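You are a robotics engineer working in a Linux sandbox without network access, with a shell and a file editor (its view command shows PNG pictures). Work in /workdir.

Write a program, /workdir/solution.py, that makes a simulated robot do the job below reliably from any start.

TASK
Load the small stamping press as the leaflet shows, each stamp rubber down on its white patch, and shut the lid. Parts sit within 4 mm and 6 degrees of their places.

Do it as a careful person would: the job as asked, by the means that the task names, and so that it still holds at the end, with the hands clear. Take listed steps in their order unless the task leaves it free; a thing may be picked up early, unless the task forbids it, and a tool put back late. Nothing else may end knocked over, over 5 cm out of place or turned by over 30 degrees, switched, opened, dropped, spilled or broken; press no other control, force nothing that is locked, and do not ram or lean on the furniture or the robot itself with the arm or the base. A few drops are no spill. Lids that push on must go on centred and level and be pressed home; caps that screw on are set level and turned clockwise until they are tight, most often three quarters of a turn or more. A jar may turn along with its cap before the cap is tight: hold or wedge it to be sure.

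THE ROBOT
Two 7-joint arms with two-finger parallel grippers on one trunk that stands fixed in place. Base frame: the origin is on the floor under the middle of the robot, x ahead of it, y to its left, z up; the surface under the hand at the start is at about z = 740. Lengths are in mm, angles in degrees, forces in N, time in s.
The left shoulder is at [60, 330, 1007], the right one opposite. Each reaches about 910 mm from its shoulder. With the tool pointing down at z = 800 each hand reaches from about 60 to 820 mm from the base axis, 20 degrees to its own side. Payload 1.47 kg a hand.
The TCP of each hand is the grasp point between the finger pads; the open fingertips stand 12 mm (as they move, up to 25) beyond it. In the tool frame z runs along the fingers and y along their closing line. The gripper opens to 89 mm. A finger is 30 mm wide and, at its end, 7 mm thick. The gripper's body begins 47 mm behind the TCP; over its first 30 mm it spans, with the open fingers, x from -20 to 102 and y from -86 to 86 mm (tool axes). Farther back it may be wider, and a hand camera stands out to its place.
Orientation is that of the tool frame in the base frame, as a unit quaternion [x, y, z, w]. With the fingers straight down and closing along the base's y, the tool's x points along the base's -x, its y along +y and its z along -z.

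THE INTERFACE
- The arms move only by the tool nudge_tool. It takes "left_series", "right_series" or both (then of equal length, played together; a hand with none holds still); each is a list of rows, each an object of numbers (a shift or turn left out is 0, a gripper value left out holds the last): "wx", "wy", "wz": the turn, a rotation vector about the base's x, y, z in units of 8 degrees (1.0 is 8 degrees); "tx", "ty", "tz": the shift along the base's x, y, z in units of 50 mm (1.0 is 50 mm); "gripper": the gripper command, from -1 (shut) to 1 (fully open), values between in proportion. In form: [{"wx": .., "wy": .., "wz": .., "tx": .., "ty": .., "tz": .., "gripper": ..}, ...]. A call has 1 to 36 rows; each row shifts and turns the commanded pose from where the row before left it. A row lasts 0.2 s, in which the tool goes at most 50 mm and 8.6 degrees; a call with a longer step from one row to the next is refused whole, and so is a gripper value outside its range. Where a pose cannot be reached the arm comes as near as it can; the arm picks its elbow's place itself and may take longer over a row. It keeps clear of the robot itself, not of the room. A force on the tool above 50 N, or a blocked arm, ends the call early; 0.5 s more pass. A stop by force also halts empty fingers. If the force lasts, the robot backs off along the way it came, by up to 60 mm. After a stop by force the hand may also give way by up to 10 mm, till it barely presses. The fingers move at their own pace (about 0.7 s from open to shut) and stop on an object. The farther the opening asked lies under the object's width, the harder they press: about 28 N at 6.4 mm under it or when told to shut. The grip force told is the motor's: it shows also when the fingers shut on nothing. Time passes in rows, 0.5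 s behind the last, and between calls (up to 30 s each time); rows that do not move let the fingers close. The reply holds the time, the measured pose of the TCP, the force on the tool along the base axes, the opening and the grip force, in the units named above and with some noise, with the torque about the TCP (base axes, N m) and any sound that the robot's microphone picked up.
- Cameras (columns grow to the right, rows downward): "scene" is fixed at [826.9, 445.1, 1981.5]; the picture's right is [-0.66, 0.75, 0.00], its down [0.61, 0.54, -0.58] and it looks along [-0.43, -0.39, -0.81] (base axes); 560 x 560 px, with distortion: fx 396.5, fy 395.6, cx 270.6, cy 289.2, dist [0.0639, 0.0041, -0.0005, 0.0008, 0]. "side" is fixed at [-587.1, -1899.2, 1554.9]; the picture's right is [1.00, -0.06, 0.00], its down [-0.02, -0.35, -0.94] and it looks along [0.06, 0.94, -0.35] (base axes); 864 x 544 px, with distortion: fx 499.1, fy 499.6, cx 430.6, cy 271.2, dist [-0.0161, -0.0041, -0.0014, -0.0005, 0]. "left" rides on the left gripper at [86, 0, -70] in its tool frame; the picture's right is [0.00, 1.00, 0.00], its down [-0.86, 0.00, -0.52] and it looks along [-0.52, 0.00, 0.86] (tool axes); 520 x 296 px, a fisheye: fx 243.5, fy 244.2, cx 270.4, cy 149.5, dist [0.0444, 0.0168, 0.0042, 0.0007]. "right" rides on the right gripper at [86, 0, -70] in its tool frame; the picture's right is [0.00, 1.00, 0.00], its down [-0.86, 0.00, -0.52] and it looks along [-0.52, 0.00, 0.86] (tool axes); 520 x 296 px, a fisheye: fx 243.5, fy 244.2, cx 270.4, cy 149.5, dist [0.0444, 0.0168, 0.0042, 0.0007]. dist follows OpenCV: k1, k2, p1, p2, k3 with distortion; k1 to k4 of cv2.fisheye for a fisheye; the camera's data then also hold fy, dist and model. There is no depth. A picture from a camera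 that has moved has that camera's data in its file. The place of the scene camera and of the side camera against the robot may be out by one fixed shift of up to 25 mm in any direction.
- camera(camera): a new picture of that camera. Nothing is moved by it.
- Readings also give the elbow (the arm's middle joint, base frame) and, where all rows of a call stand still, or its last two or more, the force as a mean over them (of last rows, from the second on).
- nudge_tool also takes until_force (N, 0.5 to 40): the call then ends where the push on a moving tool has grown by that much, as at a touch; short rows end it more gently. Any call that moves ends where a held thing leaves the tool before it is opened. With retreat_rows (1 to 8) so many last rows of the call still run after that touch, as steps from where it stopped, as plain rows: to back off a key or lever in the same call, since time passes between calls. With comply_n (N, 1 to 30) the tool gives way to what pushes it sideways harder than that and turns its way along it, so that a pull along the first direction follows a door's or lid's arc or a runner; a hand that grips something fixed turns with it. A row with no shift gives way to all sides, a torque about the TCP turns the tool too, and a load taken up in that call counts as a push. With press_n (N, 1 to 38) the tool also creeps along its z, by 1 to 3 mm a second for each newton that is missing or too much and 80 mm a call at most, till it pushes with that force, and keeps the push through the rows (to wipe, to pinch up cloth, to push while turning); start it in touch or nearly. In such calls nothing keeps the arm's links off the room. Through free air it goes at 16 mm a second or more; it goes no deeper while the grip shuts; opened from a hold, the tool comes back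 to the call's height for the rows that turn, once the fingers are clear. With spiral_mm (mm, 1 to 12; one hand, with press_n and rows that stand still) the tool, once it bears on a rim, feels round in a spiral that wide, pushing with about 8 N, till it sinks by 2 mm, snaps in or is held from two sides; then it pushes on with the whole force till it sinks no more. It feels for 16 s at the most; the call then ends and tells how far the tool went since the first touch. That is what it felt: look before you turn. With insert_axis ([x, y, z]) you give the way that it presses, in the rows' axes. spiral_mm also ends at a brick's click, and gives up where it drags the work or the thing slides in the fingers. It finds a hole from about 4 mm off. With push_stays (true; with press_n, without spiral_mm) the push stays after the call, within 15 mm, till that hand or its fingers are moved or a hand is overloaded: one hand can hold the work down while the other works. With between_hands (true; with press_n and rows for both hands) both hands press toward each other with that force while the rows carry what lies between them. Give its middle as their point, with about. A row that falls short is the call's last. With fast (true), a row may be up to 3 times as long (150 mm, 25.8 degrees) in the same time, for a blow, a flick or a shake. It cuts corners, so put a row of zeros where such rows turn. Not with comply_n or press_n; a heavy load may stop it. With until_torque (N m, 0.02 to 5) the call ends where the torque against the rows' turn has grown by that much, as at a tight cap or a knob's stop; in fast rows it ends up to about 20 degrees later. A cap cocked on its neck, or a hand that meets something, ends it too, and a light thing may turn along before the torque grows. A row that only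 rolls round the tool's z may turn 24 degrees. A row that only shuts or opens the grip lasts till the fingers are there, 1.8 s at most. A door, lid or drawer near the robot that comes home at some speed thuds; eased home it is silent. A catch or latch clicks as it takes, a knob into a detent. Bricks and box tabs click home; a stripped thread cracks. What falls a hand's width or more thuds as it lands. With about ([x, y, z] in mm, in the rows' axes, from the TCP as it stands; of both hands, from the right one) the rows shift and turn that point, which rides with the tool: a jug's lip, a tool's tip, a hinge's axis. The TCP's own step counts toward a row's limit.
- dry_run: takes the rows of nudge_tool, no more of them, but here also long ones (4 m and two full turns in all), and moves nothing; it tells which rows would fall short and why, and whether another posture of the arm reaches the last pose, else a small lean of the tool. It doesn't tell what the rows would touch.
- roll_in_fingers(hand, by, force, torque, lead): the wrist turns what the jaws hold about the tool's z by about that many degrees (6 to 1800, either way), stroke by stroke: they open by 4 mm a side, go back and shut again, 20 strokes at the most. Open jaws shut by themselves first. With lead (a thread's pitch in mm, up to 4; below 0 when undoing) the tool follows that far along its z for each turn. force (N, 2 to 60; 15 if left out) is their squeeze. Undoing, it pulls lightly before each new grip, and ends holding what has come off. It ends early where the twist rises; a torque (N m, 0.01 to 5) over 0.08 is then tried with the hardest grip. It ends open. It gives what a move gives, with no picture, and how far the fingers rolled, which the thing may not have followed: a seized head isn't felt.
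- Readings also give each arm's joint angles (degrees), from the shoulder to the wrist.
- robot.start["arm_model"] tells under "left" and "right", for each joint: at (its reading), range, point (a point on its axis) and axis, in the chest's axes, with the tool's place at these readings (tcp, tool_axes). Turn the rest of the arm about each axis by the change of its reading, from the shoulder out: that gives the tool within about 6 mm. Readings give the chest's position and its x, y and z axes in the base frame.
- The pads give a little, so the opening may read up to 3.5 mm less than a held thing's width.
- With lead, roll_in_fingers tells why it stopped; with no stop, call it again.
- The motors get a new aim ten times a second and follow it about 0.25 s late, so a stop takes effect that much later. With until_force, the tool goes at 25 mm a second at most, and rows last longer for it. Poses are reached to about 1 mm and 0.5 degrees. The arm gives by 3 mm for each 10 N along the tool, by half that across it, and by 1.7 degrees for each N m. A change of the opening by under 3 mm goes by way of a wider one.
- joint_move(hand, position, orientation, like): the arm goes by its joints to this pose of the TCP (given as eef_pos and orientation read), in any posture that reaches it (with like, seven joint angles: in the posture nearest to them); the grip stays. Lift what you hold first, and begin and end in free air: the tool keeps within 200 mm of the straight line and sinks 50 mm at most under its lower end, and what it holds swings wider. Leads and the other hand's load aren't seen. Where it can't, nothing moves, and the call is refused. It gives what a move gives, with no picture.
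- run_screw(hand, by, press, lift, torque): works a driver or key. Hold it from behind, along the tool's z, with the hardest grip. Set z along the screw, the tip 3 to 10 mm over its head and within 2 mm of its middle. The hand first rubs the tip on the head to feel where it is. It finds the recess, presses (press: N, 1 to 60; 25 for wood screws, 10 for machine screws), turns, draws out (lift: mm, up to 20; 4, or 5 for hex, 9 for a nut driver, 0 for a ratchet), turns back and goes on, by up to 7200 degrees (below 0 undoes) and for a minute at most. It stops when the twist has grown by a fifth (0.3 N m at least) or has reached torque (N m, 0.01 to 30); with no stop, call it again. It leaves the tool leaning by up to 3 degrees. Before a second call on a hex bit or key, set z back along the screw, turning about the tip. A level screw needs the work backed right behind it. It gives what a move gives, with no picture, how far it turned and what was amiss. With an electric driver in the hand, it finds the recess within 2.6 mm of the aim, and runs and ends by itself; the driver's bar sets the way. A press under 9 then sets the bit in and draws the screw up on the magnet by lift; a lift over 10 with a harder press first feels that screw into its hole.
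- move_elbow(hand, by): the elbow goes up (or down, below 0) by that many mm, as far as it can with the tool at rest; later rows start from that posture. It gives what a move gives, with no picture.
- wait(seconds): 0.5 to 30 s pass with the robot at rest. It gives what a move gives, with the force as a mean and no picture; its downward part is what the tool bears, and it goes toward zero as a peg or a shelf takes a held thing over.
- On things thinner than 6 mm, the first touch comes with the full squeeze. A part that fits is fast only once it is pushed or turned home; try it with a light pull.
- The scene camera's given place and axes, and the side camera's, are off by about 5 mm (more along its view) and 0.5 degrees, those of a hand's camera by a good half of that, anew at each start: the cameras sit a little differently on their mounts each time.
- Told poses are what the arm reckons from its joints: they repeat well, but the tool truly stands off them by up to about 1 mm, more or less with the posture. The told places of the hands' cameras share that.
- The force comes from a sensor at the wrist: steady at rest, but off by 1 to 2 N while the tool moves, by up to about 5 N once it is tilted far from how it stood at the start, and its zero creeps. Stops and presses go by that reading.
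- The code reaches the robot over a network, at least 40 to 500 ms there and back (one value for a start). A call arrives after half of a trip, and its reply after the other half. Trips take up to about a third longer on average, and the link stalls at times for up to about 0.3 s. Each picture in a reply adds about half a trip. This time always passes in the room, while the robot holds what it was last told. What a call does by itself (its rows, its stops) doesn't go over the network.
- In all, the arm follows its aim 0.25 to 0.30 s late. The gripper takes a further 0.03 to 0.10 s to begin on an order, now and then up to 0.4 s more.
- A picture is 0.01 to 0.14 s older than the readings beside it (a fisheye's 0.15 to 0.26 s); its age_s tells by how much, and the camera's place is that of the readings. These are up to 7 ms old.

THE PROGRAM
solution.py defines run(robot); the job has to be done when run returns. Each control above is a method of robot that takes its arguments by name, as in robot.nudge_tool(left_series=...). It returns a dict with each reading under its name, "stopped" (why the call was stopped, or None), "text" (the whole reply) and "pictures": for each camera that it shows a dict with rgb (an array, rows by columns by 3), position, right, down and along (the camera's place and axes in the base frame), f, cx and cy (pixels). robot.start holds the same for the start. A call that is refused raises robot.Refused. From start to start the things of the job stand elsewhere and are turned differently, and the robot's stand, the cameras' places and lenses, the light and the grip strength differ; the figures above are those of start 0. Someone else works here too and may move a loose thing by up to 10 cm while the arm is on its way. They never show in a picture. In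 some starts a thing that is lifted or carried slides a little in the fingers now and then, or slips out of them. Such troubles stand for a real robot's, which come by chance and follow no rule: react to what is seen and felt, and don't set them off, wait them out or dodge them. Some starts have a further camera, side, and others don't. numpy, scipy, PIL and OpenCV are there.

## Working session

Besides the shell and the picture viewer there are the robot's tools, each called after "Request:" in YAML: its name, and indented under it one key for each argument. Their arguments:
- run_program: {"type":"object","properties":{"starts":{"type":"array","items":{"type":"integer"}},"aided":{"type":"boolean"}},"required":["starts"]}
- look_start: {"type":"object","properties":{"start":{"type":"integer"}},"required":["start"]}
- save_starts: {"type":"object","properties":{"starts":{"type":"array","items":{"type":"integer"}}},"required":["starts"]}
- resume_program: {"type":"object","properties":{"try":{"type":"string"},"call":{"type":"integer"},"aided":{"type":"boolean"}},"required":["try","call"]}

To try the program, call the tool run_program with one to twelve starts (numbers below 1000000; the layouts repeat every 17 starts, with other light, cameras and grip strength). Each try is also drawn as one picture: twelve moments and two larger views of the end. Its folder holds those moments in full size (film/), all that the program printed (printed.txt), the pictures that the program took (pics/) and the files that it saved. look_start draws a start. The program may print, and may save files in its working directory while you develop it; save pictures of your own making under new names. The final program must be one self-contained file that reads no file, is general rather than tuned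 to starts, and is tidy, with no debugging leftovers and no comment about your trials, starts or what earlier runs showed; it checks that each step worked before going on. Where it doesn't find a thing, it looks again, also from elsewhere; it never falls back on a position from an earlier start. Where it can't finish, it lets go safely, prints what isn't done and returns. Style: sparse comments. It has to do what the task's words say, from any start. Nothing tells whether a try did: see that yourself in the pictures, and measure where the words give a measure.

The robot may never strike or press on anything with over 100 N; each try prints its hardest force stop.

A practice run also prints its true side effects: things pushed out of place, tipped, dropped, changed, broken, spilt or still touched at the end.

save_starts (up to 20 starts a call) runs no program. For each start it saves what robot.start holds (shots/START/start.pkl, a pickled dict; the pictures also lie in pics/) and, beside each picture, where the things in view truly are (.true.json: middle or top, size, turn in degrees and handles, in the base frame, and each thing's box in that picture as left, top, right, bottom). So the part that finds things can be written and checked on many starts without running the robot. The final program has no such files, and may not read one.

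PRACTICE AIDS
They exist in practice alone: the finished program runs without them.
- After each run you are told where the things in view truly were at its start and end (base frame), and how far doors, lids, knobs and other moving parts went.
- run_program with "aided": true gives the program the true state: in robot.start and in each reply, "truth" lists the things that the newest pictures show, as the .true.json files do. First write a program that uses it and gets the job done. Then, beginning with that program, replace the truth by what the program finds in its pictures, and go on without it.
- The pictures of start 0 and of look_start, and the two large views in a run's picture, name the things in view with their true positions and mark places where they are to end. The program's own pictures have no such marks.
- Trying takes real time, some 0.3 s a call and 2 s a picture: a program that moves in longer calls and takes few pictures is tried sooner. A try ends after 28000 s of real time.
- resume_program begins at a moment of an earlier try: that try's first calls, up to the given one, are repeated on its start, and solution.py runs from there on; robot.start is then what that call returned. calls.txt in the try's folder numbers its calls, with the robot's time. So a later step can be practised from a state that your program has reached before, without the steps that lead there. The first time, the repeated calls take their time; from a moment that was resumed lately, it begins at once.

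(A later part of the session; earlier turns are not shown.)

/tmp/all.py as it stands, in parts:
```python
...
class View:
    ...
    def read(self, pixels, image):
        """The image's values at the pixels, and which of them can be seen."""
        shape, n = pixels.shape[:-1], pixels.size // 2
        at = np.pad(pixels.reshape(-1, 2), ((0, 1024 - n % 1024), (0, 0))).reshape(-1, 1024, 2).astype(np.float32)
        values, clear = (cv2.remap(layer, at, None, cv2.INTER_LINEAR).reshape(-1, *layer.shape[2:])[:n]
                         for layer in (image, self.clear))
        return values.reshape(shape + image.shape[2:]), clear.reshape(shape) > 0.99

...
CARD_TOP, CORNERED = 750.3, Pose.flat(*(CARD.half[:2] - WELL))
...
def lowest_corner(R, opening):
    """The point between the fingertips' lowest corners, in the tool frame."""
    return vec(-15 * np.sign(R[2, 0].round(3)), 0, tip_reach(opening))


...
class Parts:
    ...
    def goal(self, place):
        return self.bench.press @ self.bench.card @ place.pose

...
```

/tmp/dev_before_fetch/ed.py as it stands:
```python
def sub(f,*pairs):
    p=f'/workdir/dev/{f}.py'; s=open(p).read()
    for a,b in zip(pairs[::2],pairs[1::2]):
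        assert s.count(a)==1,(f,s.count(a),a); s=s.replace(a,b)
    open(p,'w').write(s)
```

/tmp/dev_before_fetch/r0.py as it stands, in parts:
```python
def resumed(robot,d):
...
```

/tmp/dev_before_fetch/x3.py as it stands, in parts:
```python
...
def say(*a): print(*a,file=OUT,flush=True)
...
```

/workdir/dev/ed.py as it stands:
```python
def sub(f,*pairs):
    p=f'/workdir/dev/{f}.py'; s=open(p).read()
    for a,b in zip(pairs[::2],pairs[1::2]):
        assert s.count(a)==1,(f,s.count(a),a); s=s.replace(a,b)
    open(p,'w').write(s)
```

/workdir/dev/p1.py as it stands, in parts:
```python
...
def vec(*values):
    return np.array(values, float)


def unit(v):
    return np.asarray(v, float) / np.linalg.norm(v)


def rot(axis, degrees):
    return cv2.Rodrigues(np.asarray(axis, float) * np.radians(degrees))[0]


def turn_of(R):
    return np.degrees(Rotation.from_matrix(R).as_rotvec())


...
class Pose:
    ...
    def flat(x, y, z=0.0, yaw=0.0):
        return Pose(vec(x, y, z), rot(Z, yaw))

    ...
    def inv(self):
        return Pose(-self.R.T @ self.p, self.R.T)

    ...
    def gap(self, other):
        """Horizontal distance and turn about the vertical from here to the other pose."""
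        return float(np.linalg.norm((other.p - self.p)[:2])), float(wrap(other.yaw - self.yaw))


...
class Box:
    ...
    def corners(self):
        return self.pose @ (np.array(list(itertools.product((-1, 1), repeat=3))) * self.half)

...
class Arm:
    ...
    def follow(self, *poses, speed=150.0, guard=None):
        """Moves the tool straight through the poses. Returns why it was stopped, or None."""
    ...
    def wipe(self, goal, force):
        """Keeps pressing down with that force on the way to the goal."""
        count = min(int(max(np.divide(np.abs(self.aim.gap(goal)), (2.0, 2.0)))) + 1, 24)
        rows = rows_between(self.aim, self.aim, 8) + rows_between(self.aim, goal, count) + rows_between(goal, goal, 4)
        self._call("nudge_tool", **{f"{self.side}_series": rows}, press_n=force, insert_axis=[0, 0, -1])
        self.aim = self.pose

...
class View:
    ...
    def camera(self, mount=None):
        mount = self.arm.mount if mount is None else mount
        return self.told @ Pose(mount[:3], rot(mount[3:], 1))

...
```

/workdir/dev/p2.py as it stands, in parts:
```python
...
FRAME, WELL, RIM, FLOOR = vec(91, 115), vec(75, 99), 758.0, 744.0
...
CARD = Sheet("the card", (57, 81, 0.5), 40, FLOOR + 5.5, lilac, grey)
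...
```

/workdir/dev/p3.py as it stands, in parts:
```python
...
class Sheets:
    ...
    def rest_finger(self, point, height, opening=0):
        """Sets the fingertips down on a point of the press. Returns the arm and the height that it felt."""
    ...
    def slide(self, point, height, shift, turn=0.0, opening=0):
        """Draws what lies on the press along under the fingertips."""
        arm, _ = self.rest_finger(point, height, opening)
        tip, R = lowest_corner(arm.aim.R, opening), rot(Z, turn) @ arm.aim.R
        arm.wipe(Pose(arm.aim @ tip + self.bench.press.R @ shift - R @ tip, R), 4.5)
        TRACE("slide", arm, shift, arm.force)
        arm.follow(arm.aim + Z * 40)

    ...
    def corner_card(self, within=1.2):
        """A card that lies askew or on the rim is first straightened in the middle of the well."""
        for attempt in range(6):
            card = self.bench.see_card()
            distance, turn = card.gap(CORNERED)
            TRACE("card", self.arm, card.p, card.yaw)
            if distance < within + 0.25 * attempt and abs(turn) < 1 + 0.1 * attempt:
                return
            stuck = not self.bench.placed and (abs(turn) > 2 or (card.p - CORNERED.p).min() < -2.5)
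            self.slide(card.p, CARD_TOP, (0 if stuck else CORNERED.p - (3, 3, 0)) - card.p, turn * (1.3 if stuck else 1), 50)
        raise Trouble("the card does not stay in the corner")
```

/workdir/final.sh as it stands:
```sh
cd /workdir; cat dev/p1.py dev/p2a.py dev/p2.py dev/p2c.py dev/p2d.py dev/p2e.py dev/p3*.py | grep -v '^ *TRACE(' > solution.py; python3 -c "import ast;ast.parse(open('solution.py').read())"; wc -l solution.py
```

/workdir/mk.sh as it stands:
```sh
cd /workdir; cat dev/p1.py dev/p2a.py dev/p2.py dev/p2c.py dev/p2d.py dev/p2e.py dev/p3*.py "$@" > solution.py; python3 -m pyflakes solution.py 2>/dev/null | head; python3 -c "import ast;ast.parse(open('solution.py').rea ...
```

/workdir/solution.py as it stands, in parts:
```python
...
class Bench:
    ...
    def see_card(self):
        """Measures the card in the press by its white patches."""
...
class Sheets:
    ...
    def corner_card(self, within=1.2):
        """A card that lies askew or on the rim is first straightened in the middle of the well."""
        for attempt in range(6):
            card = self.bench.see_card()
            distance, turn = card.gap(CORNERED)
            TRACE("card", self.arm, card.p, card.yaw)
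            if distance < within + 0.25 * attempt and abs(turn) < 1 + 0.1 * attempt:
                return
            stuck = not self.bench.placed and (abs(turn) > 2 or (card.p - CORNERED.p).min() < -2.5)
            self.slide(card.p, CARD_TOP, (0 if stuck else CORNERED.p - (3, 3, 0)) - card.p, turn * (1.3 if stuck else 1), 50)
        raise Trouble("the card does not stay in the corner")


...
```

```bash
cd /workdir && cat dev/r0.py; tail -22 runs/043_start124/calls.txt | cut -c1-150; grep -n "Sheet(" -A0 dev/p2*.py; grep -n "^WELL\|^FRAME\|^RIM\|CORNERED =\|CARD_TOP" dev/p2*.py | head; grep -n "def lowest_corner" -A8 dev/p2*.py
```

```text
def resumed(robot,d):
    st=pickle.load(open('/workdir/shots/0/start.pkl','rb')); st.update(robot.start); st.pop('pictures',None); robot.start=st
    b=Bench(robot); B[0]=b; log=[e for e in pickle.load(open(f'/workdir/runs/{d}/log.pkl','rb'))['log'] if e['t']<=st['t']+.1]
    V=[]
    for e in log:
        a=getattr(b,e['side']); a.mount,a.gain=e['extra']; v=View(e['pic'],a,Pose(*e['tool']),e['opening']); V.append(v)
    b.overview=V[2:7]; b.room.update(wall=find_wall(V[:2]),leaflet=find_leaflet(V[:7]),tray=None)
    b.set_press(Pose(*log[-1]['press'])); b.card=log[-1]['card'] and Pose(*log[-1]['card'])
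    return b
214 454.8 s joint_move
215 456.0 s nudge_tool
216 457.1 s wait
217 457.2 s camera
218 460.9 s nudge_tool
219 462.1 s joint_move
220 464.3 s nudge_tool
221 468.1 s nudge_tool
222 472.1 s nudge_tool
223 473.2 s nudge_tool
224 474.4 s joint_move
225 475.6 s nudge_tool
226 476.7 s wait
227 476.8 s camera
228 480.8 s nudge_tool
229 481.9 s joint_move
230 484.2 s nudge_tool
231 488.3 s nudge_tool
232 492.3 s nudge_tool
233 493.4 s nudge_tool
234 496.7 s nudge_tool
235 496.8 s camera
dev/p2.py:199:PAD = Sheet("the foam pad", (74, 98, 2), -40, FLOOR, black, black)
dev/p2.py:200:GRID = Sheet("the grid sheet", (74, 98, 1), 0, FLOOR + 4, lit_grey, black)
dev/p2.py:201:CARD = Sheet("the card", (57, 81, 0.5), 40, FLOOR + 5.5, lilac, grey)
dev/p2.py:124:FRAME, WELL, RIM, FLOOR = vec(91, 115), vec(75, 99), 758.0, 744.0
dev/p2e.py:5:CARD_TOP, CORNERED = 750.3, Pose.flat(*(CARD.half[:2] - WELL))
dev/p2e.py:17:PLACES = [Place(kind, Pose.flat(x, y, CARD_TOP + (3 if kind is MAGNET else 4), yaw)) for kind, x, y, yaw in (
dev/p2e.py:44:def lowest_corner(R, opening):
dev/p2e.py-45-    """The point between the fingertips' lowest corners, in the tool frame."""
dev/p2e.py-46-    return vec(-15 * np.sign(R[2, 0].round(3)), 0, tip_reach(opening))
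dev/p2e.py-47-
dev/p2e.py-48-
dev/p2e.py-49-@dataclass
dev/p2e.py-50-class Grip:
dev/p2e.py-51-    tool: Pose
dev/p2e.py-52-    width: float
```

```bash
cd /workdir && cat > dev/r_drag.py <<'E'

def _run(robot):
    b=resumed(robot,'043_start124'); s=Sheets.__new__(Sheets); s.bench,s.arm,s.room=b,b.right,b.room
    b.left.parked=True
    def truth():
        T=robot.camera(camera='right')['truth']
        out=[]
        for n in ('lilac','grid'):
            t=[t for t in T if n in t['name'] and 'size' in t]
            if t:
                t=t[0]; p=b.press.inv@Pose.flat(*t['centre'],t['yaw']); out.append(p)
        return out
    def trial(name,point,shift,turn,opening,force):
        p0=truth()[0]
        arm,_=s.rest_finger(point,CARD_TOP,opening)
        tip,R=lowest_corner(arm.aim.R,opening),rot(Z,turn)@arm.aim.R
        a=arm.pose; goal=Pose(arm.aim@tip+b.press.R@shift-R@tip,R)
        arm.wipe(goal,force); f=arm.force; e=arm.pose
        arm.follow(arm.aim+Z*40)
        p1=truth()[0]
        say(name,'lean',round(np.degrees(np.arccos(-a.R[2,2]))),'lag',goal.p-e.p,turn_of(goal.R@e.R.T),'f',f,'card',p0.p,round(p0.yaw,1),'->',p1.p,round(p1.yaw,1))
    trial('turn20 o50',vec(0,0,0),vec(0,0,0),-20,50,4.5)
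    trial('turn10 o85',vec(0,0,0),vec(0,0,0),-10,85,4.5)
    trial('turn+10 o85 f10',vec(0,0,0),vec(0,0,0),10,85,10)
    trial('turn-10 o85 f2',vec(0,0,0),vec(0,0,0),-10,85,2)
    trial('shift f2',vec(0,0,0),vec(8,0,0),0,50,2)
    trial('shift f10',vec(0,0,0),vec(-8,0,0),0,50,10)
    trial('offcentre',vec(0,60,0),vec(10,0,0),0,0,4.5)
    trial('offcentre',vec(0,60,0),vec(-10,0,0),0,0,4.5)
E
sh mk.sh dev/x3.py dev/r0.py dev/r_drag.py
```

```text
(no output)
```

Request:
resume_program:
  try: "043_start124"
  call: 227
  aided: true

```text
start 124: the program ran to its end; ended at 592 s after 67 calls; force stops 0; side effects: none; picture: runs/044_start124/film.png
truly, at the start (base frame, mm): small stamping press middle [678.0, -73.0, 749.0], turned -90.0 degrees; daisy rubber stamp middle [745.0, 262.0, 752.0], turned 90.0 degrees; butterfly rubber stamp middle [745.0, 198.0, 752.0], turned 90.0 degrees; star rubber stamp middle [746.0, 134.0, 752.0], turned 90.0 degrees; leaf rubber stamp middle [678.0, 270.0, 752.0], turned 90.0 degrees; heart rubber stamp middle [677.0, 222.0, 752.0], turned 90.0 degrees; greeting rubber stamp middle [678.0, 148.0, 752.0], turned 90.0 degrees; teal magnet middle [707.0, 355.0, 744.0], turned -148.0 degrees; teal magnet middle [523.0, 306.0, 744.0], turned -122.0 degrees; teal magnet middle [800.0, 170.0, 746.0], turned -96.0 degrees; teal magnet middle [552.0, 90.0, 751.0], turned 95.0 degrees; lilac card panel middle [639.0, -412.0, 803.0], turned -78.0 degrees; magnetic grid sheet middle [648.0, -451.0, 820.0], turned -78.0 degrees; thick foam pad middle [657.0, -490.0, 820.0], turned 102.0 degrees; stamp board middle [660.0, 200.0, 744.0], turned -90.0 degrees; small press lid middle [678.0, -262.0, 760.0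], turned to 178.0 degrees (shut 0.0, open 178.0)
truly, at the end (base frame, mm): small stamping press middle [678.0, -73.0, 749.0], turned -90.0 degrees; daisy rubber stamp middle [745.0, 262.0, 752.0], turned 90.0 degrees; butterfly rubber stamp middle [745.0, 198.0, 752.0], turned 90.0 degrees; star rubber stamp middle [746.0, 134.0, 752.0], turned 90.0 degrees; leaf rubber stamp middle [678.0, 270.0, 752.0], turned 90.0 degrees; heart rubber stamp middle [677.0, 222.0, 752.0], turned 90.0 degrees; greeting rubber stamp middle [678.0, 148.0, 752.0], turned 90.0 degrees; teal magnet middle [707.0, 355.0, 744.0], turned -148.0 degrees; teal magnet middle [523.0, 306.0, 744.0], turned -122.0 degrees; teal magnet middle [800.0, 170.0, 746.0], turned -96.0 degrees; teal magnet middle [552.0, 90.0, 751.0], turned 95.0 degrees; lilac card panel middle [682.0, -67.0, 750.0], turned -84.0 degrees; magnetic grid sheet middle [678.0, -68.0, 749.0], turned -90.0 degrees; thick foam pad middle [677.0, -70.0, 746.0], turned -90.0 degrees; press leaflet middle [905.0, -85.0, 873.0], turned -90.0 degrees; small press lid middle [678.0, -262.0, 760.0], turned to 178.0 degrees (shut 0.0, open 178.0)
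truly, parts that move: small press lid turns from 0 (shut) to 178 (open) degrees: 178 at the start, 178 to 178 on the way, 178 at the end
fo1.1 gr1.5 li27.0/y6 te202.3/y-6/t90 te255.7/y-6/t90 te255.4/y-85/t19 te214.5/y-85/t19 st231.4 bu280.2/y15 da294.7 gr216.2 le288.6/y-20 he274.9 lid[178.0]
```

```bash
cd /workdir && cat $(ls -d runs/* | tail -1)/trace.txt | cut -c1-250
```

```text
turn20 o50 lean 0 lag [-1.3 -0.   0.6] [-0.4 -0.1 -0.4] f [-0.4  0.3  4.7] card [  1.7   1.1 750. ] 6.6 -> [  2.7   0.1 750. ] 5.6
turn10 o85 lean 0 lag [-2.4  0.9  0.3] [-0.2  0.6 -0.1] f [-0.5 -1.3  5.5] card [  2.7   0.1 750. ] 5.6 -> [  1.7  -0.9 750. ] 4.6
521 STOP nudge_tool stopped in row 2 (right hand): the held thing left the tool; the commanded pose is now the measured one
turn+10 o85 f10 lean 0 lag [-3.  -1.1  1.8] [-0.   0.2  0.3] f [-0.4  1.   9.7] card [  1.7  -0.9 750. ] 4.6 -> [  0.7   0.1 750. ] 5.6
turn-10 o85 f2 lean 0 lag [-0.1 -0.5  0.2] [ 0.1  0.  -0. ] f [-0.5 -0.7  2.3] card [  0.7   0.1 750. ] 5.6 -> [  0.7   0.1 750. ] 5.6
shift f2 lean 0 lag [ 0.1 -0.2  0.2] [0. 0. 0.] f [-1.1  0.   2.4] card [  0.7   0.1 750. ] 5.6 -> [  5.7   1.1 750. ] 5.6
563 STOP nudge_tool stopped in row 2 (right hand): the held thing left the tool; the commanded pose is now the measured one
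shift f10 lean 0 lag [-2.8  2.2  0.7] [0.2 0.4 0.1] f [-1.2 -4.2 10.1] card [  5.7   1.1 750. ] 5.6 -> [  0.8   4.1 750. ] 5.6
offcentre lean 20 lag [-0.4 -2.8  0.1] [-0.2  0.2 -0.2] f [-0.8  0.3  4.4] card [  0.8   4.1 750. ] 5.6 -> [  7.8   4.1 750. ] 5.6
offcentre lean 20 lag [-1.   0.3  0.2] [ 0.1  0.3 -0.1] f [-0.7 -2.6  4.4] card [  7.8   4.1 750. ] 5.6 -> [ -1.2   5.1 750. ] 5.6
END fo1.1 gr1.5 li27.0/y6 te202.3/y-6/t90 te255.7/y-6/t90 te255.4/y-85/t19 te214.5/y-85/t19 st231.4 bu280.2/y15 da294.7 gr216.2 le288.6/y-20 he274.9 lid[178.0]
```

```bash
cd /workdir && python3 - <<'E'
s=open('dev/r_drag.py').read()
s=s[:s.index("    trial('turn20")]+'''    trial('wall f2',vec(0,0,0),vec(-35,0,0),-6,50,2.5)
    trial('wall f4',vec(-10,0,0),vec(-20,0,0),-4,50,4.5)
    trial('wall f4',vec(-10,0,0),vec(-10,-30,0),0,50,4.5)
    trial('wall f4',vec(-10,-10,0),vec(-15,-15,0),0,50,4.5)
'''
open('dev/r_drag.py','w').write(s)
E
sh mk.sh dev/x3.py dev/r0.py dev/r_drag.py
```

```text
(no output)
```

Request:
resume_program:
  try: "043_start124"
  call: 227
  aided: true

```text
start 124: the program ran to its end; ended at 540 s after 33 calls; force stops 0; side effects: none; picture: runs/045_start124/film.png
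truly, at the start (base frame, mm): small stamping press middle [678.0, -73.0, 749.0], turned -90.0 degrees; daisy rubber stamp middle [745.0, 262.0, 752.0], turned 90.0 degrees; butterfly rubber stamp middle [745.0, 198.0, 752.0], turned 90.0 degrees; star rubber stamp middle [746.0, 134.0, 752.0], turned 90.0 degrees; leaf rubber stamp middle [678.0, 270.0, 752.0], turned 90.0 degrees; heart rubber stamp middle [677.0, 222.0, 752.0], turned 90.0 degrees; greeting rubber stamp middle [678.0, 148.0, 752.0], turned 90.0 degrees; teal magnet middle [707.0, 355.0, 744.0], turned -148.0 degrees; teal magnet middle [523.0, 306.0, 744.0], turned -122.0 degrees; teal magnet middle [800.0, 170.0, 746.0], turned -96.0 degrees; teal magnet middle [552.0, 90.0, 751.0], turned 95.0 degrees; lilac card panel middle [639.0, -412.0, 803.0], turned -78.0 degrees; magnetic grid sheet middle [648.0, -451.0, 820.0], turned -78.0 degrees; thick foam pad middle [657.0, -490.0, 820.0], turned 102.0 degrees; stamp board middle [660.0, 200.0, 744.0], turned -90.0 degrees; small press lid middle [678.0, -262.0, 760.0], turned to 178.0 degrees (shut 0.0, open 178.0)
truly, at the end (base frame, mm): small stamping press middle [678.0, -73.0, 749.0], turned -90.0 degrees; star rubber stamp middle [746.0, 134.0, 752.0], turned 90.0 degrees; greeting rubber stamp middle [678.0, 148.0, 752.0], turned 90.0 degrees; teal magnet middle [523.0, 306.0, 744.0], turned -122.0 degrees; teal magnet middle [552.0, 90.0, 751.0], turned 95.0 degrees; lilac card panel middle [661.0, -51.0, 750.0], turned -90.0 degrees; magnetic grid sheet middle [678.0, -68.0, 749.0], turned -90.0 degrees; small press lid middle [678.0, -262.0, 760.0], turned to 178.0 degrees (shut 0.0, open 178.0); press leaflet middle [905.0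, -85.0, 873.0], turned -90.0 degrees; stamp board middle [660.0, 200.0, 744.0], turned -90.0 degrees; roof strip middle [534.0, -105.0, 544.0], turned -90.0 degrees; cut-out holder middle [570.0, -105.0, 529.0], turned -90.0 degrees; sheet holder middle [648.0, -451.0, 756.0], turned -78.0 degrees
truly, parts that move: small press lid turns from 0 (shut) to 178 (open) degrees: 178 at the start, 178 to 178 on the way, 178 at the end; brown carton back top flap turns from 90 (shut) to 0 (open) degrees: 0 at the start, 0 to 0 on the way, 0 at the end; brown carton back wall turns from 90 (shut) to 0 (open) degrees: 178 at the start, 178 to 178 on the way, 178 at the end
fo? gr1.5 li1.3 te226.1/y5/t19 te258.8/y5/t19 te255.4/y-85/t19 te214.5/y-85/t19 st231.4 bu? da? gr216.2 le295.0/y160/t0 he? lid[178.0]
```

```bash
cd /workdir && cat $(ls -d runs/* | tail -1)/trace.txt | cut -c1-250
```

```text
wall f2 lean 0 lag [-0.6  0.8  0.2] [0.1 0.  0. ] f [-0.6 -1.5  2.4] card [  1.7   1.1 750. ] 6.6 -> [-14.3   1.2 750. ] 1.6
wall f4 lean 0 lag [-2.   1.5  0.5] [ 0.2  0.3 -0.2] f [-0.4 -3.2  3.8] card [-14.3   1.2 750. ] 1.6 -> [-17.3   1.3 750. ] -0.4
wall f4 lean 0 lag [-2.   1.6  0.4] [0.1 0.2 0.1] f [ 1.6 -2.   4.2] card [-17.3   1.3 750. ] -0.4 -> [-17.4 -14.7 750. ] -0.4
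wall f4 lean 0 lag [-2.2  1.4  0.6] [0.  0.4 0.1] f [ 1.  -2.2  4.4] card [-17.4 -14.7 750. ] -0.4 -> [-17.4 -15.7 750. ] -0.4
END fo? gr1.5 li1.3 te226.1/y5/t19 te258.8/y5/t19 te255.4/y-85/t19 te214.5/y-85/t19 st231.4 bu? da? gr216.2 le295.0/y160/t0 he? lid[178.0]
```

```bash
cd /workdir && python3 - <<'E'
exec(open('dev/ed.py').read())
sub('p1','''        count = min(int(max(np.divide(np.abs(self.aim.gap(goal)), (2.0, 2.0)))) + 1, 24)
''','''        count = min(int(np.abs(self.aim.gap(goal)).max() / 1.5) + 1, 24)
''')
sub('p3','''        """A card that lies askew or on the rim is first straightened in the middle of the well."""
''','''        """A card that lies on the rim is first drawn to the middle. The walls straighten one that lies askew."""
''','''            stuck = not self.bench.placed and (abs(turn) > 2 or (card.p - CORNERED.p).min() < -2.5)
            self.slide(card.p, CARD_TOP, (0 if stuck else CORNERED.p - (3, 3, 0)) - card.p, turn * (1.3 if stuck else 1), 50)
''','''            on_rim = not self.bench.placed and (np.abs(Box(card, CARD.half).corners()[:, :2]) > WELL + 2.5).any()
            shift = -card.p if on_rim else np.minimum(CORNERED.p - card.p, (-0.3, -0.3, 0))
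            self.slide(card.p, CARD_TOP, shift + unit(shift) * (4 if on_rim else 6 + min(abs(turn), 8)), turn, 50)
''')
E
sh mk.sh dev/x3.py dev/x_drop.py
```

```text
(no output)
```

Request:
run_program:
  starts: [120,122,124,126,127]
  aided: true

```text
start 120: the program ran to its end; ended at 389 s after 213 calls; force stops 0; side effects: none; picture: runs/046_start120/film.png
truly, at the start (base frame, mm): small stamping press middle [651.0, 10.0, 749.0], turned 151.0 degrees; daisy rubber stamp middle [745.0, 362.0, 752.0], turned 90.0 degrees; butterfly rubber stamp middle [745.0, 298.0, 752.0], turned 90.0 degrees; star rubber stamp middle [746.0, 234.0, 752.0], turned 90.0 degrees; leaf rubber stamp middle [678.0, 370.0, 752.0], turned 90.0 degrees; heart rubber stamp middle [677.0, 322.0, 752.0], turned 90.0 degrees; greeting rubber stamp middle [678.0, 248.0, 752.0], turned 90.0 degrees; teal magnet middle [695.0, 438.0, 744.0], turned -176.0 degrees; teal magnet middle [804.0, 289.0, 744.0], turned 93.0 degrees; teal magnet middle [511.0, 318.0, 744.0], turned 170.0 degrees; teal magnet middle [562.0, 440.0, 744.0], turned -29.0 degrees; lilac card panel middle [636.0, -300.0, 803.0], turned -86.0 degrees; magnetic grid sheet middle [639.0, -340.0, 820.0], turned -86.0 degrees; thick foam pad middle [642.0, -380.0, 820.0], turned 94.0 degrees; small press lid middle [486.0, 103.0, 760.0], turned to 178.0 degrees (shut 0.0, open 178.0); sheet holder middle [639.0, -340.0, 756.0], turned -86.0 degrees
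truly, at the end (base frame, mm): small stamping press middle [651.0, 10.0, 749.0], turned 151.0 degrees; daisy rubber stamp middle [745.0, 362.0, 752.0], turned 90.0 degrees; butterfly rubber stamp middle [745.0, 298.0, 752.0], turned 90.0 degrees; star rubber stamp middle [746.0, 234.0, 752.0], turned 90.0 degrees; leaf rubber stamp middle [678.0, 370.0, 752.0], turned 90.0 degrees; heart rubber stamp middle [677.0, 322.0, 752.0], turned 90.0 degrees; greeting rubber stamp middle [678.0, 248.0, 752.0], turned 90.0 degrees; teal magnet middle [695.0, 438.0, 744.0], turned -176.0 degrees; teal magnet middle [804.0, 289.0, 744.0], turned 93.0 degrees; teal magnet middle [511.0, 318.0, 744.0], turned 170.0 degrees; teal magnet middle [562.0, 440.0, 744.0], turned -29.0 degrees; lilac card panel middle [679.0, 15.0, 750.0], turned 151.0 degrees; magnetic grid sheet middle [655.0, 8.0, 749.0], turned 151.0 degrees; thick foam pad middle [654.0, 8.0, 746.0], turned 151.0 degrees; small press lid middle [486.0, 103.0, 760.0], turned to 178.0 degrees (shut 0.0, open 178.0); press leaflet middle [905.0, 15.0, 873.0], turned -90.0 degrees
truly, parts that move: small press lid turns from 0 (shut) to 178 (open) degrees: 178 at the start, 178 to 178 on the way, 178 at the end
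fo0.3 gr1.0 li0.4 te390.9/y-57 te377.6/y20 te323.9/y-70 te257.9/y33 st229.6/y120 bu338.2/y135 da400.6/y120 gr183.4/y120 le222.3/y-80/t0 he293.5/y120 lid[178.0] 313miss

start 122: the program ran to its end; ended at 428 s after 204 calls; force stops 0; side effects: none; picture: runs/046_start122/film.png
truly, at the start (base frame, mm): small stamping press middle [501.0, -25.0, 749.0], turned 129.0 degrees; daisy rubber stamp middle [695.0, 362.0, 752.0], turned 90.0 degrees; butterfly rubber stamp middle [695.0, 298.0, 752.0], turned 90.0 degrees; star rubber stamp middle [696.0, 234.0, 752.0], turned 90.0 degrees; leaf rubber stamp middle [628.0, 370.0, 752.0], turned 90.0 degrees; heart rubber stamp middle [627.0, 322.0, 752.0], turned 90.0 degrees; greeting rubber stamp middle [628.0, 248.0, 752.0], turned 90.0 degrees; teal magnet middle [472.0, 434.0, 744.0], turned 150.0 degrees; teal magnet middle [580.0, 421.0, 744.0], turned -23.0 degrees; teal magnet middle [698.0, 107.0, 744.0], turned -117.0 degrees; teal magnet middle [438.0, 375.0, 744.0], turned -105.0 degrees; lilac card panel middle [581.0, -286.0, 803.0], turned -93.0 degrees; magnetic grid sheet middle [579.0, -326.0, 820.0], turned -93.0 degrees; thick foam pad middle [577.0, -366.0, 820.0], turned 87.0 degrees; small press lid middle [382.0, 122.0, 760.0], turned to 178.0 degrees (shut 0.0, open 178.0); sheet holder middle [579.0, -326.0, 756.0], turned -93.0 degrees
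truly, at the end (base frame, mm): small stamping press middle [501.0, -25.0, 749.0], turned 129.0 degrees; daisy rubber stamp middle [695.0, 362.0, 752.0], turned 90.0 degrees; butterfly rubber stamp middle [695.0, 298.0, 752.0], turned 90.0 degrees; star rubber stamp middle [696.0, 234.0, 752.0], turned 90.0 degrees; leaf rubber stamp middle [628.0, 370.0, 752.0], turned 90.0 degrees; heart rubber stamp middle [627.0, 322.0, 752.0], turned 90.0 degrees; greeting rubber stamp middle [628.0, 248.0, 752.0], turned 90.0 degrees; teal magnet middle [472.0, 434.0, 744.0], turned 150.0 degrees; teal magnet middle [580.0, 421.0, 744.0], turned -23.0 degrees; teal magnet middle [698.0, 107.0, 744.0], turned -117.0 degrees; teal magnet middle [438.0, 375.0, 744.0], turned -105.0 degrees; lilac card panel middle [528.0, -30.0, 750.0], turned 130.0 degrees; magnetic grid sheet middle [504.0, -29.0, 749.0], turned 129.0 degrees; thick foam pad middle [504.0, -28.0, 746.0], turned 129.0 degrees; small press lid middle [382.0, 122.0, 760.0], turned to 178.0 degrees (shut 0.0, open 178.0); sheet holder middle [579.0, -326.0, 756.0], turned -93.0 degrees
truly, parts that move: small press lid turns from 0 (shut) to 178 (open) degrees: 178 at the start, 178 to 178 on the way, 178 at the end
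fo0.8 gr1.5 li0.6 te306.1/y-67 te306.7/y-67 te271.0/y23 te185.0/y23 st309.6/y140 bu409.8/y155 da473.7/y140 gr245.8/y140 le422.2/y120 he352.9/y140 lid[178.0] 346miss

start 124: the program ran to its end; ended at 414 s after 234 calls; force stops 0; side effects: none; picture: runs/046_start124/film.png
truly, at the start (base frame, mm): small stamping press middle [678.0, -73.0, 749.0], turned -90.0 degrees; daisy rubber stamp middle [745.0, 262.0, 752.0], turned 90.0 degrees; butterfly rubber stamp middle [745.0, 198.0, 752.0], turned 90.0 degrees; star rubber stamp middle [746.0, 134.0, 752.0], turned 90.0 degrees; leaf rubber stamp middle [678.0, 270.0, 752.0], turned 90.0 degrees; heart rubber stamp middle [677.0, 222.0, 752.0], turned 90.0 degrees; greeting rubber stamp middle [678.0, 148.0, 752.0], turned 90.0 degrees; teal magnet middle [707.0, 355.0, 744.0], turned -148.0 degrees; teal magnet middle [523.0, 306.0, 744.0], turned -122.0 degrees; teal magnet middle [800.0, 170.0, 746.0], turned -96.0 degrees; teal magnet middle [552.0, 90.0, 751.0], turned 95.0 degrees; lilac card panel middle [639.0, -412.0, 803.0], turned -78.0 degrees; magnetic grid sheet middle [648.0, -451.0, 820.0], turned -78.0 degrees; thick foam pad middle [657.0, -490.0, 820.0], turned 102.0 degrees; stamp board middle [660.0, 200.0, 744.0], turned -90.0 degrees; small press lid middle [678.0, -262.0, 760.0], turned to 178.0 degrees (shut 0.0, open 178.0)
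truly, at the end (base frame, mm): small stamping press middle [678.0, -73.0, 749.0], turned -90.0 degrees; daisy rubber stamp middle [745.0, 262.0, 752.0], turned 90.0 degrees; butterfly rubber stamp middle [745.0, 198.0, 752.0], turned 90.0 degrees; star rubber stamp middle [746.0, 134.0, 752.0], turned 90.0 degrees; leaf rubber stamp middle [678.0, 270.0, 752.0], turned 90.0 degrees; heart rubber stamp middle [677.0, 222.0, 752.0], turned 90.0 degrees; greeting rubber stamp middle [678.0, 148.0, 752.0], turned 90.0 degrees; teal magnet middle [523.0, 306.0, 744.0], turned -122.0 degrees; teal magnet middle [800.0, 170.0, 746.0], turned -96.0 degrees; teal magnet middle [552.0, 90.0, 751.0], turned 95.0 degrees; lilac card panel middle [665.0, -59.0, 750.0], turned -96.0 degrees; magnetic grid sheet middle [677.0, -68.0, 749.0], turned -90.0 degrees; thick foam pad middle [677.0, -69.0, 746.0], turned -90.0 degrees; small press lid middle [678.0, -262.0, 760.0], turned to 178.0 degrees (shut 0.0, open 178.0); press leaflet middle [905.0, -85.0, 873.0], turned -90.0 degrees; stamp board middle [660.0, 200.0, 744.0], turned -90.0 degrees
truly, parts that move: small press lid turns from 0 (shut) to 178 (open) degrees: 178 at the start, 178 to 178 on the way, 178 at the end
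fo1.1 gr1.8 li9.0/y-6 te202.7/y-6/t90 te256.1/y-6/t90 te255.4/y-85/t19 te214.0/y-85/t19 st231.4 bu280.5/y15 da294.8 gr215.7 le288.3/y-20 he274.6 lid[178.0] 276miss

start 126: the program ran to its end; ended at 387 s after 179 calls; force stops 0; side effects: none; picture: runs/046_start126/film.png
truly, at the start (base frame, mm): small stamping press middle [608.0, -35.0, 749.0], turned 171.0 degrees; daisy rubber stamp middle [695.0, 412.0, 752.0], turned 90.0 degrees; butterfly rubber stamp middle [695.0, 348.0, 752.0], turned 90.0 degrees; star rubber stamp middle [696.0, 284.0, 752.0], turned 90.0 degrees; leaf rubber stamp middle [628.0, 420.0, 752.0], turned 90.0 degrees; heart rubber stamp middle [627.0, 372.0, 752.0], turned 90.0 degrees; greeting rubber stamp middle [628.0, 298.0, 752.0], turned 90.0 degrees; teal magnet middle [525.0, 260.0, 752.0], turned -170.0 degrees; teal magnet middle [384.0, 363.0, 744.0], turned -1.0 degrees; teal magnet middle [450.0, 225.0, 744.0], turned 91.0 degrees; teal magnet middle [452.0, 85.0, 744.0], turned 56.0 degrees; lilac card panel middle [598.0, -253.0, 803.0], turned -77.0 degrees; magnetic grid sheet middle [607.0, -292.0, 820.0], turned -77.0 degrees; thick foam pad middle [615.0, -331.0, 820.0], turned 103.0 degrees; small press lid middle [421.0, -5.0, 760.0], turned to 178.0 degrees (shut 0.0, open 178.0); stamp board middle [610.0, 350.0, 744.0], turned -90.0 degrees
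truly, at the end (base frame, mm): small stamping press middle [608.0, -35.0, 749.0], turned 171.0 degrees; daisy rubber stamp middle [695.0, 412.0, 752.0], turned 90.0 degrees; butterfly rubber stamp middle [695.0, 348.0, 752.0], turned 90.0 degrees; star rubber stamp middle [696.0, 284.0, 752.0], turned 90.0 degrees; leaf rubber stamp middle [628.0, 420.0, 752.0], turned 90.0 degrees; heart rubber stamp middle [627.0, 372.0, 752.0], turned 90.0 degrees; greeting rubber stamp middle [628.0, 298.0, 752.0], turned 90.0 degrees; teal magnet middle [525.0, 260.0, 752.0], turned -170.0 degrees; teal magnet middle [384.0, 363.0, 744.0], turned -1.0 degrees; teal magnet middle [450.0, 225.0, 744.0], turned 91.0 degrees; teal magnet middle [452.0, 85.0, 744.0], turned 56.0 degrees; lilac card panel middle [704.0, -43.0, 758.0], turned 0.0 degrees; magnetic grid sheet middle [612.0, -36.0, 749.0], turned 171.0 degrees; thick foam pad middle [611.0, -35.0, 746.0], turned 171.0 degrees; small press lid middle [421.0, -5.0, 760.0], turned to 178.0 degrees (shut 0.0, open 178.0); press leaflet middle [860.0, 79.0, 873.0], turned -89.0 degrees
truly, parts that move: small press lid turns from 0 (shut) to 178 (open) degrees: 178 at the start, 178 to 178 on the way, 178 at the end
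fo0.7 gr0.7 li75.9/y-171/t165 te274.5/y65 te232.8/y65 te179.2/y-25 te135.0/y-25 st319.6/y99 bu430.6/y114 da480.0/y99 gr260.7/y99 le241.7/y-100/t0 he376.6/y99 lid[178.0] 281miss

start 127: the program ran to its end; ended at 419 s after 219 calls; force stops 0; side effects: none; picture: runs/046_start127/film.png
truly, at the start (base frame, mm): small stamping press middle [524.0, -31.0, 749.0], turned 114.0 degrees; daisy rubber stamp middle [695.0, 362.0, 752.0], turned 90.0 degrees; butterfly rubber stamp middle [695.0, 298.0, 752.0], turned 90.0 degrees; star rubber stamp middle [697.0, 234.0, 752.0], turned 90.0 degrees; leaf rubber stamp middle [628.0, 370.0, 752.0], turned 90.0 degrees; heart rubber stamp middle [628.0, 322.0, 752.0], turned 90.0 degrees; greeting rubber stamp middle [628.0, 248.0, 752.0], turned 90.0 degrees; teal magnet middle [761.0, 440.0, 744.0], turned 138.0 degrees; teal magnet middle [723.0, 46.0, 744.0], turned -56.0 degrees; teal magnet middle [721.0, 110.0, 744.0], turned 83.0 degrees; teal magnet middle [678.0, 143.0, 744.0], turned 109.0 degrees; lilac card panel middle [578.0, -310.0, 803.0], turned -95.0 degrees; magnetic grid sheet middle [574.0, -349.0, 820.0], turned -95.0 degrees; thick foam pad middle [570.0, -389.0, 820.0], turned 85.0 degrees; small press lid middle [446.0, 142.0, 760.0], turned to 178.0 degrees (shut 0.0, open 178.0); sheet holder middle [574.0, -349.0, 756.0], turned -95.0 degrees
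truly, at the end (base frame, mm): small stamping press middle [524.0, -31.0, 749.0], turned 114.0 degrees; daisy rubber stamp middle [695.0, 362.0, 752.0], turned 90.0 degrees; butterfly rubber stamp middle [695.0, 298.0, 752.0], turned 90.0 degrees; star rubber stamp middle [697.0, 234.0, 752.0], turned 90.0 degrees; leaf rubber stamp middle [628.0, 370.0, 752.0], turned 90.0 degrees; heart rubber stamp middle [628.0, 322.0, 752.0], turned 90.0 degrees; greeting rubber stamp middle [628.0, 248.0, 752.0], turned 90.0 degrees; teal magnet middle [761.0, 440.0, 744.0], turned 138.0 degrees; teal magnet middle [723.0, 46.0, 744.0], turned -56.0 degrees; teal magnet middle [721.0, 110.0, 744.0], turned 83.0 degrees; teal magnet middle [678.0, 143.0, 744.0], turned 109.0 degrees; lilac card panel middle [549.0, -43.0, 750.0], turned 114.0 degrees; magnetic grid sheet middle [525.0, -35.0, 749.0], turned 114.0 degrees; thick foam pad middle [526.0, -34.0, 746.0], turned 114.0 degrees; small press lid middle [446.0, 142.0, 760.0], turned to 178.0 degrees (shut 0.0, open 178.0); press leaflet middle [855.0, 15.0, 873.0], turned -90.0 degrees
truly, parts that move: small press lid turns from 0 (shut) to 178 (open) degrees: 178 at the start, 178 to 178 on the way, 178 at the end
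fo0.6 gr0.9 li0.3 te284.3/y9 te282.9/y9 te245.3/y84 te158.7/y84 st300.5/y155 bu396.4/y170 da475.9/y155 gr266.2/y155 le312.3/y-45/t0 he364.7/y155 lid[178.0] 361miss
```

```bash
cd /workdir && for d in $(ls -d runs/046*); do echo $d; grep -E "card|slide|DROP|OK|TROUBLE" $d/trace.txt | tail -16; done
```

```text
runs/046_start120
OK the foam pad
OK the grid sheet
DROP the card 0.85 [  0.7 -40.5 921.5]
313 miss the card slipped from the fingers  r o0.0
320 card [  8.8 -28.    0. ] 0.85  r o88.7
339 slide [-10.   31.9  -0. ] [0.3 1.2 4.5]  r o50.0 |lilac  [  1.2  -8.2 750. ] y-1 t0
344 card [ 1.8 -7.3  0. ] -0.02  r o88.7 |lilac  [  0.7  -7.3 750. ] y-1 t0
362 slide [-25.1 -13.6  -0. ] [-2.9 -0.5  3.7]  r o50.0 |lilac  [-16.3 -17.9 750. ] y0 t0
368 card [-15.3 -18.   -0. ] 0.16  r o88.7
382 slide [-8.8 -1.   0. ] [-2.8  0.8  4.4]  r o50.0 |lilac  [-18.6 -17.9 750. ] y0 t0
388 card [-17.9 -17.9  -0. ] 0.16  r o88.7
OK the card
runs/046_start122
OK the foam pad
OK the grid sheet
DROP the card 1.01 [ 10.9 -37.6 943.6]
346 miss the card slipped from the fingers  r o0.0
354 card [ 16.9 -23.2   0. ] 4.6  r o88.7
374 slide [-19.3  26.4  -0. ] [-1.7 -1.3  4.2]  r o49.9 |lilac  [  8.6 -14.4 750. ] y4 t0
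380 card [  9.1 -14.   -0. ] 3.7  r o88.7
400 slide [-36.7  -5.5   0. ] [-0.8  1.3  3.7]  r o49.9 |lilac  [-17.4 -17.8 750. ] y1 t0 |magnet [ -1.5   0.2 749. ] y0 t0
406 card [-16.8 -16.6  -0. ] 0.67  r o88.7
421 slide [-5.3 -6.6  0. ] [-2.6  0.1  3.8]  r o49.9
426 card [-17. -17.  -0.] 0.49  r o88.7
OK the card
runs/046_start124
OK the grid sheet
DROP the card 0.9 [ 28.7 -20.9 930.4]
276 miss the card slipped from the fingers  r o0.0
281 card [14.7 -2.1  0. ] -16.7  r o88.8
301 slide [-18.7   2.7  -0. ] [-0.7 -0.6  4.4]  r o49.9 |lilac  [ -0.5   6.  750. ] y-11 t0
305 card [-0.2  6.2 -0. ] -11.5  r o88.8
325 slide [-26.1 -35.5   0. ] [ 1.7 -1.9  4. ]  r o50.4 |lilac  [ -5.5  -5.  750. ] y-9 t0 |magnet [ -1.5   0.  749. ] y0 t0
329 card [-5.9 -4.6 -0. ] -9.3  r o88.8
346 slide [-21.5 -23.8   0. ] [ 1.3 -2.   3.9]  r o50.4 |lilac  [ -7.5  -8.  750. ] y-8 t0
350 card [-7.3 -7.6 -0. ] -8.1  r o88.8
366 slide [-20.7 -20.1   0. ] [ 1.3 -2.   4. ]  r o50.4 |lilac  [ -8.5 -10.  750. ] y-7 t0
372 card [ -8.3 -10.2  -0. ] -7.3  r o88.8 |lilac  [ -8.5 -11.  750. ] y-7 t0
387 slide [-20.  -16.2   0. ] [ 0.7 -2.6  4.5]  r o50.4 |lilac  [ -9.5 -13.  750. ] y-6 t0 |magnet [ -1.5  -1.  749. ] y0 t0
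392 card [ -9.9 -12.4  -0. ] -6.1  r o88.8
409 slide [-18.1 -12.5   0. ] [ 0.8 -3.2  4.9]  r o50.4 |lilac  [-10.5 -13.  750. ] y-6 t0
TROUBLE the card does not stay in the corner
runs/046_start126
OK the foam pad
OK the grid sheet
DROP the card 0.84 [ -0.9 -25.1 951.6]
281 miss the card slipped from the fingers  r o0.0
TROUBLE the card's print is not to be seen in the press
runs/046_start127
214 slide [-20.  -0.  -0.] [-2.7  1.9  5.3]  r o0.0 |thick  [ -0.1  -0.6 746. ] y0 t0
OK the foam pad
OK the grid sheet
DROP the card 0.94 [ 30.9 -26.6 912. ]
361 miss the card slipped from the fingers  r o0.0
368 card [17.9  0.7  0. ] 1.7  r o88.8
391 slide [-42.7 -22.3  -0. ] [-2.8  0.5  5.1]  r o49.9 |lilac  [ -7.8 -18.  750. ] y0 t0 |magnet [ -0.6   0.7 749. ] y0 t0
397 card [ -8.6 -17.4  -0. ] -0.12  r o88.8
412 slide [-15.5  -1.    0. ] [-1.   0.8  5. ]  r o49.9 |lilac  [-17.6 -18.  750. ] y0 t0
418 card [-17.9 -17.7  -0. ] 0.15  r o88.8
OK the card
```

```bash
cd /workdir && python3 - <<'E'
exec(open('dev/ed.py').read())
sub('p3','''        """A card that lies on the rim is first drawn to the middle. The walls straighten one that lies askew."""
''','''        """A card on the rim is first drawn to the middle, and one that lies askew is straightened on one wall."""
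''','''            shift = -card.p if on_rim else np.minimum(CORNERED.p - card.p, (-0.3, -0.3, 0))
''','''            shift = -card.p if on_rim else np.minimum(CORNERED.p - card.p, -0.3) * (1, abs(turn) < 2.5, 0)
''','''        for attempt in range(6):
            card = self.bench.see_card()''','''        for attempt in range(8):
            card = self.bench.see_card()''','''            if distance < within + 0.25 * attempt and abs(turn) < 1 + 0.1 * attempt:''','''            if distance < within + 0.2 * attempt and abs(turn) < 1 + 0.1 * attempt:''')
E
sh final.sh && python3 dev/lint.py; grep -n "TRACE\|sys\." solution.py; cp solution.py dev/final_v1.py
```

```text
2108 solution.py
once: ['__add__', '__matmul__']
undefined: {'trouble'}
doubt 852 unused {'pose', 'views'}
template 902 unused {'step'}
attr never read: set()
755 121 return [find_edges(view, pose, outline((*sheet.half[:2], 0), 100 * Z, 5, sheet.half[2] * Z), view.rgb, reach, 6)]
```

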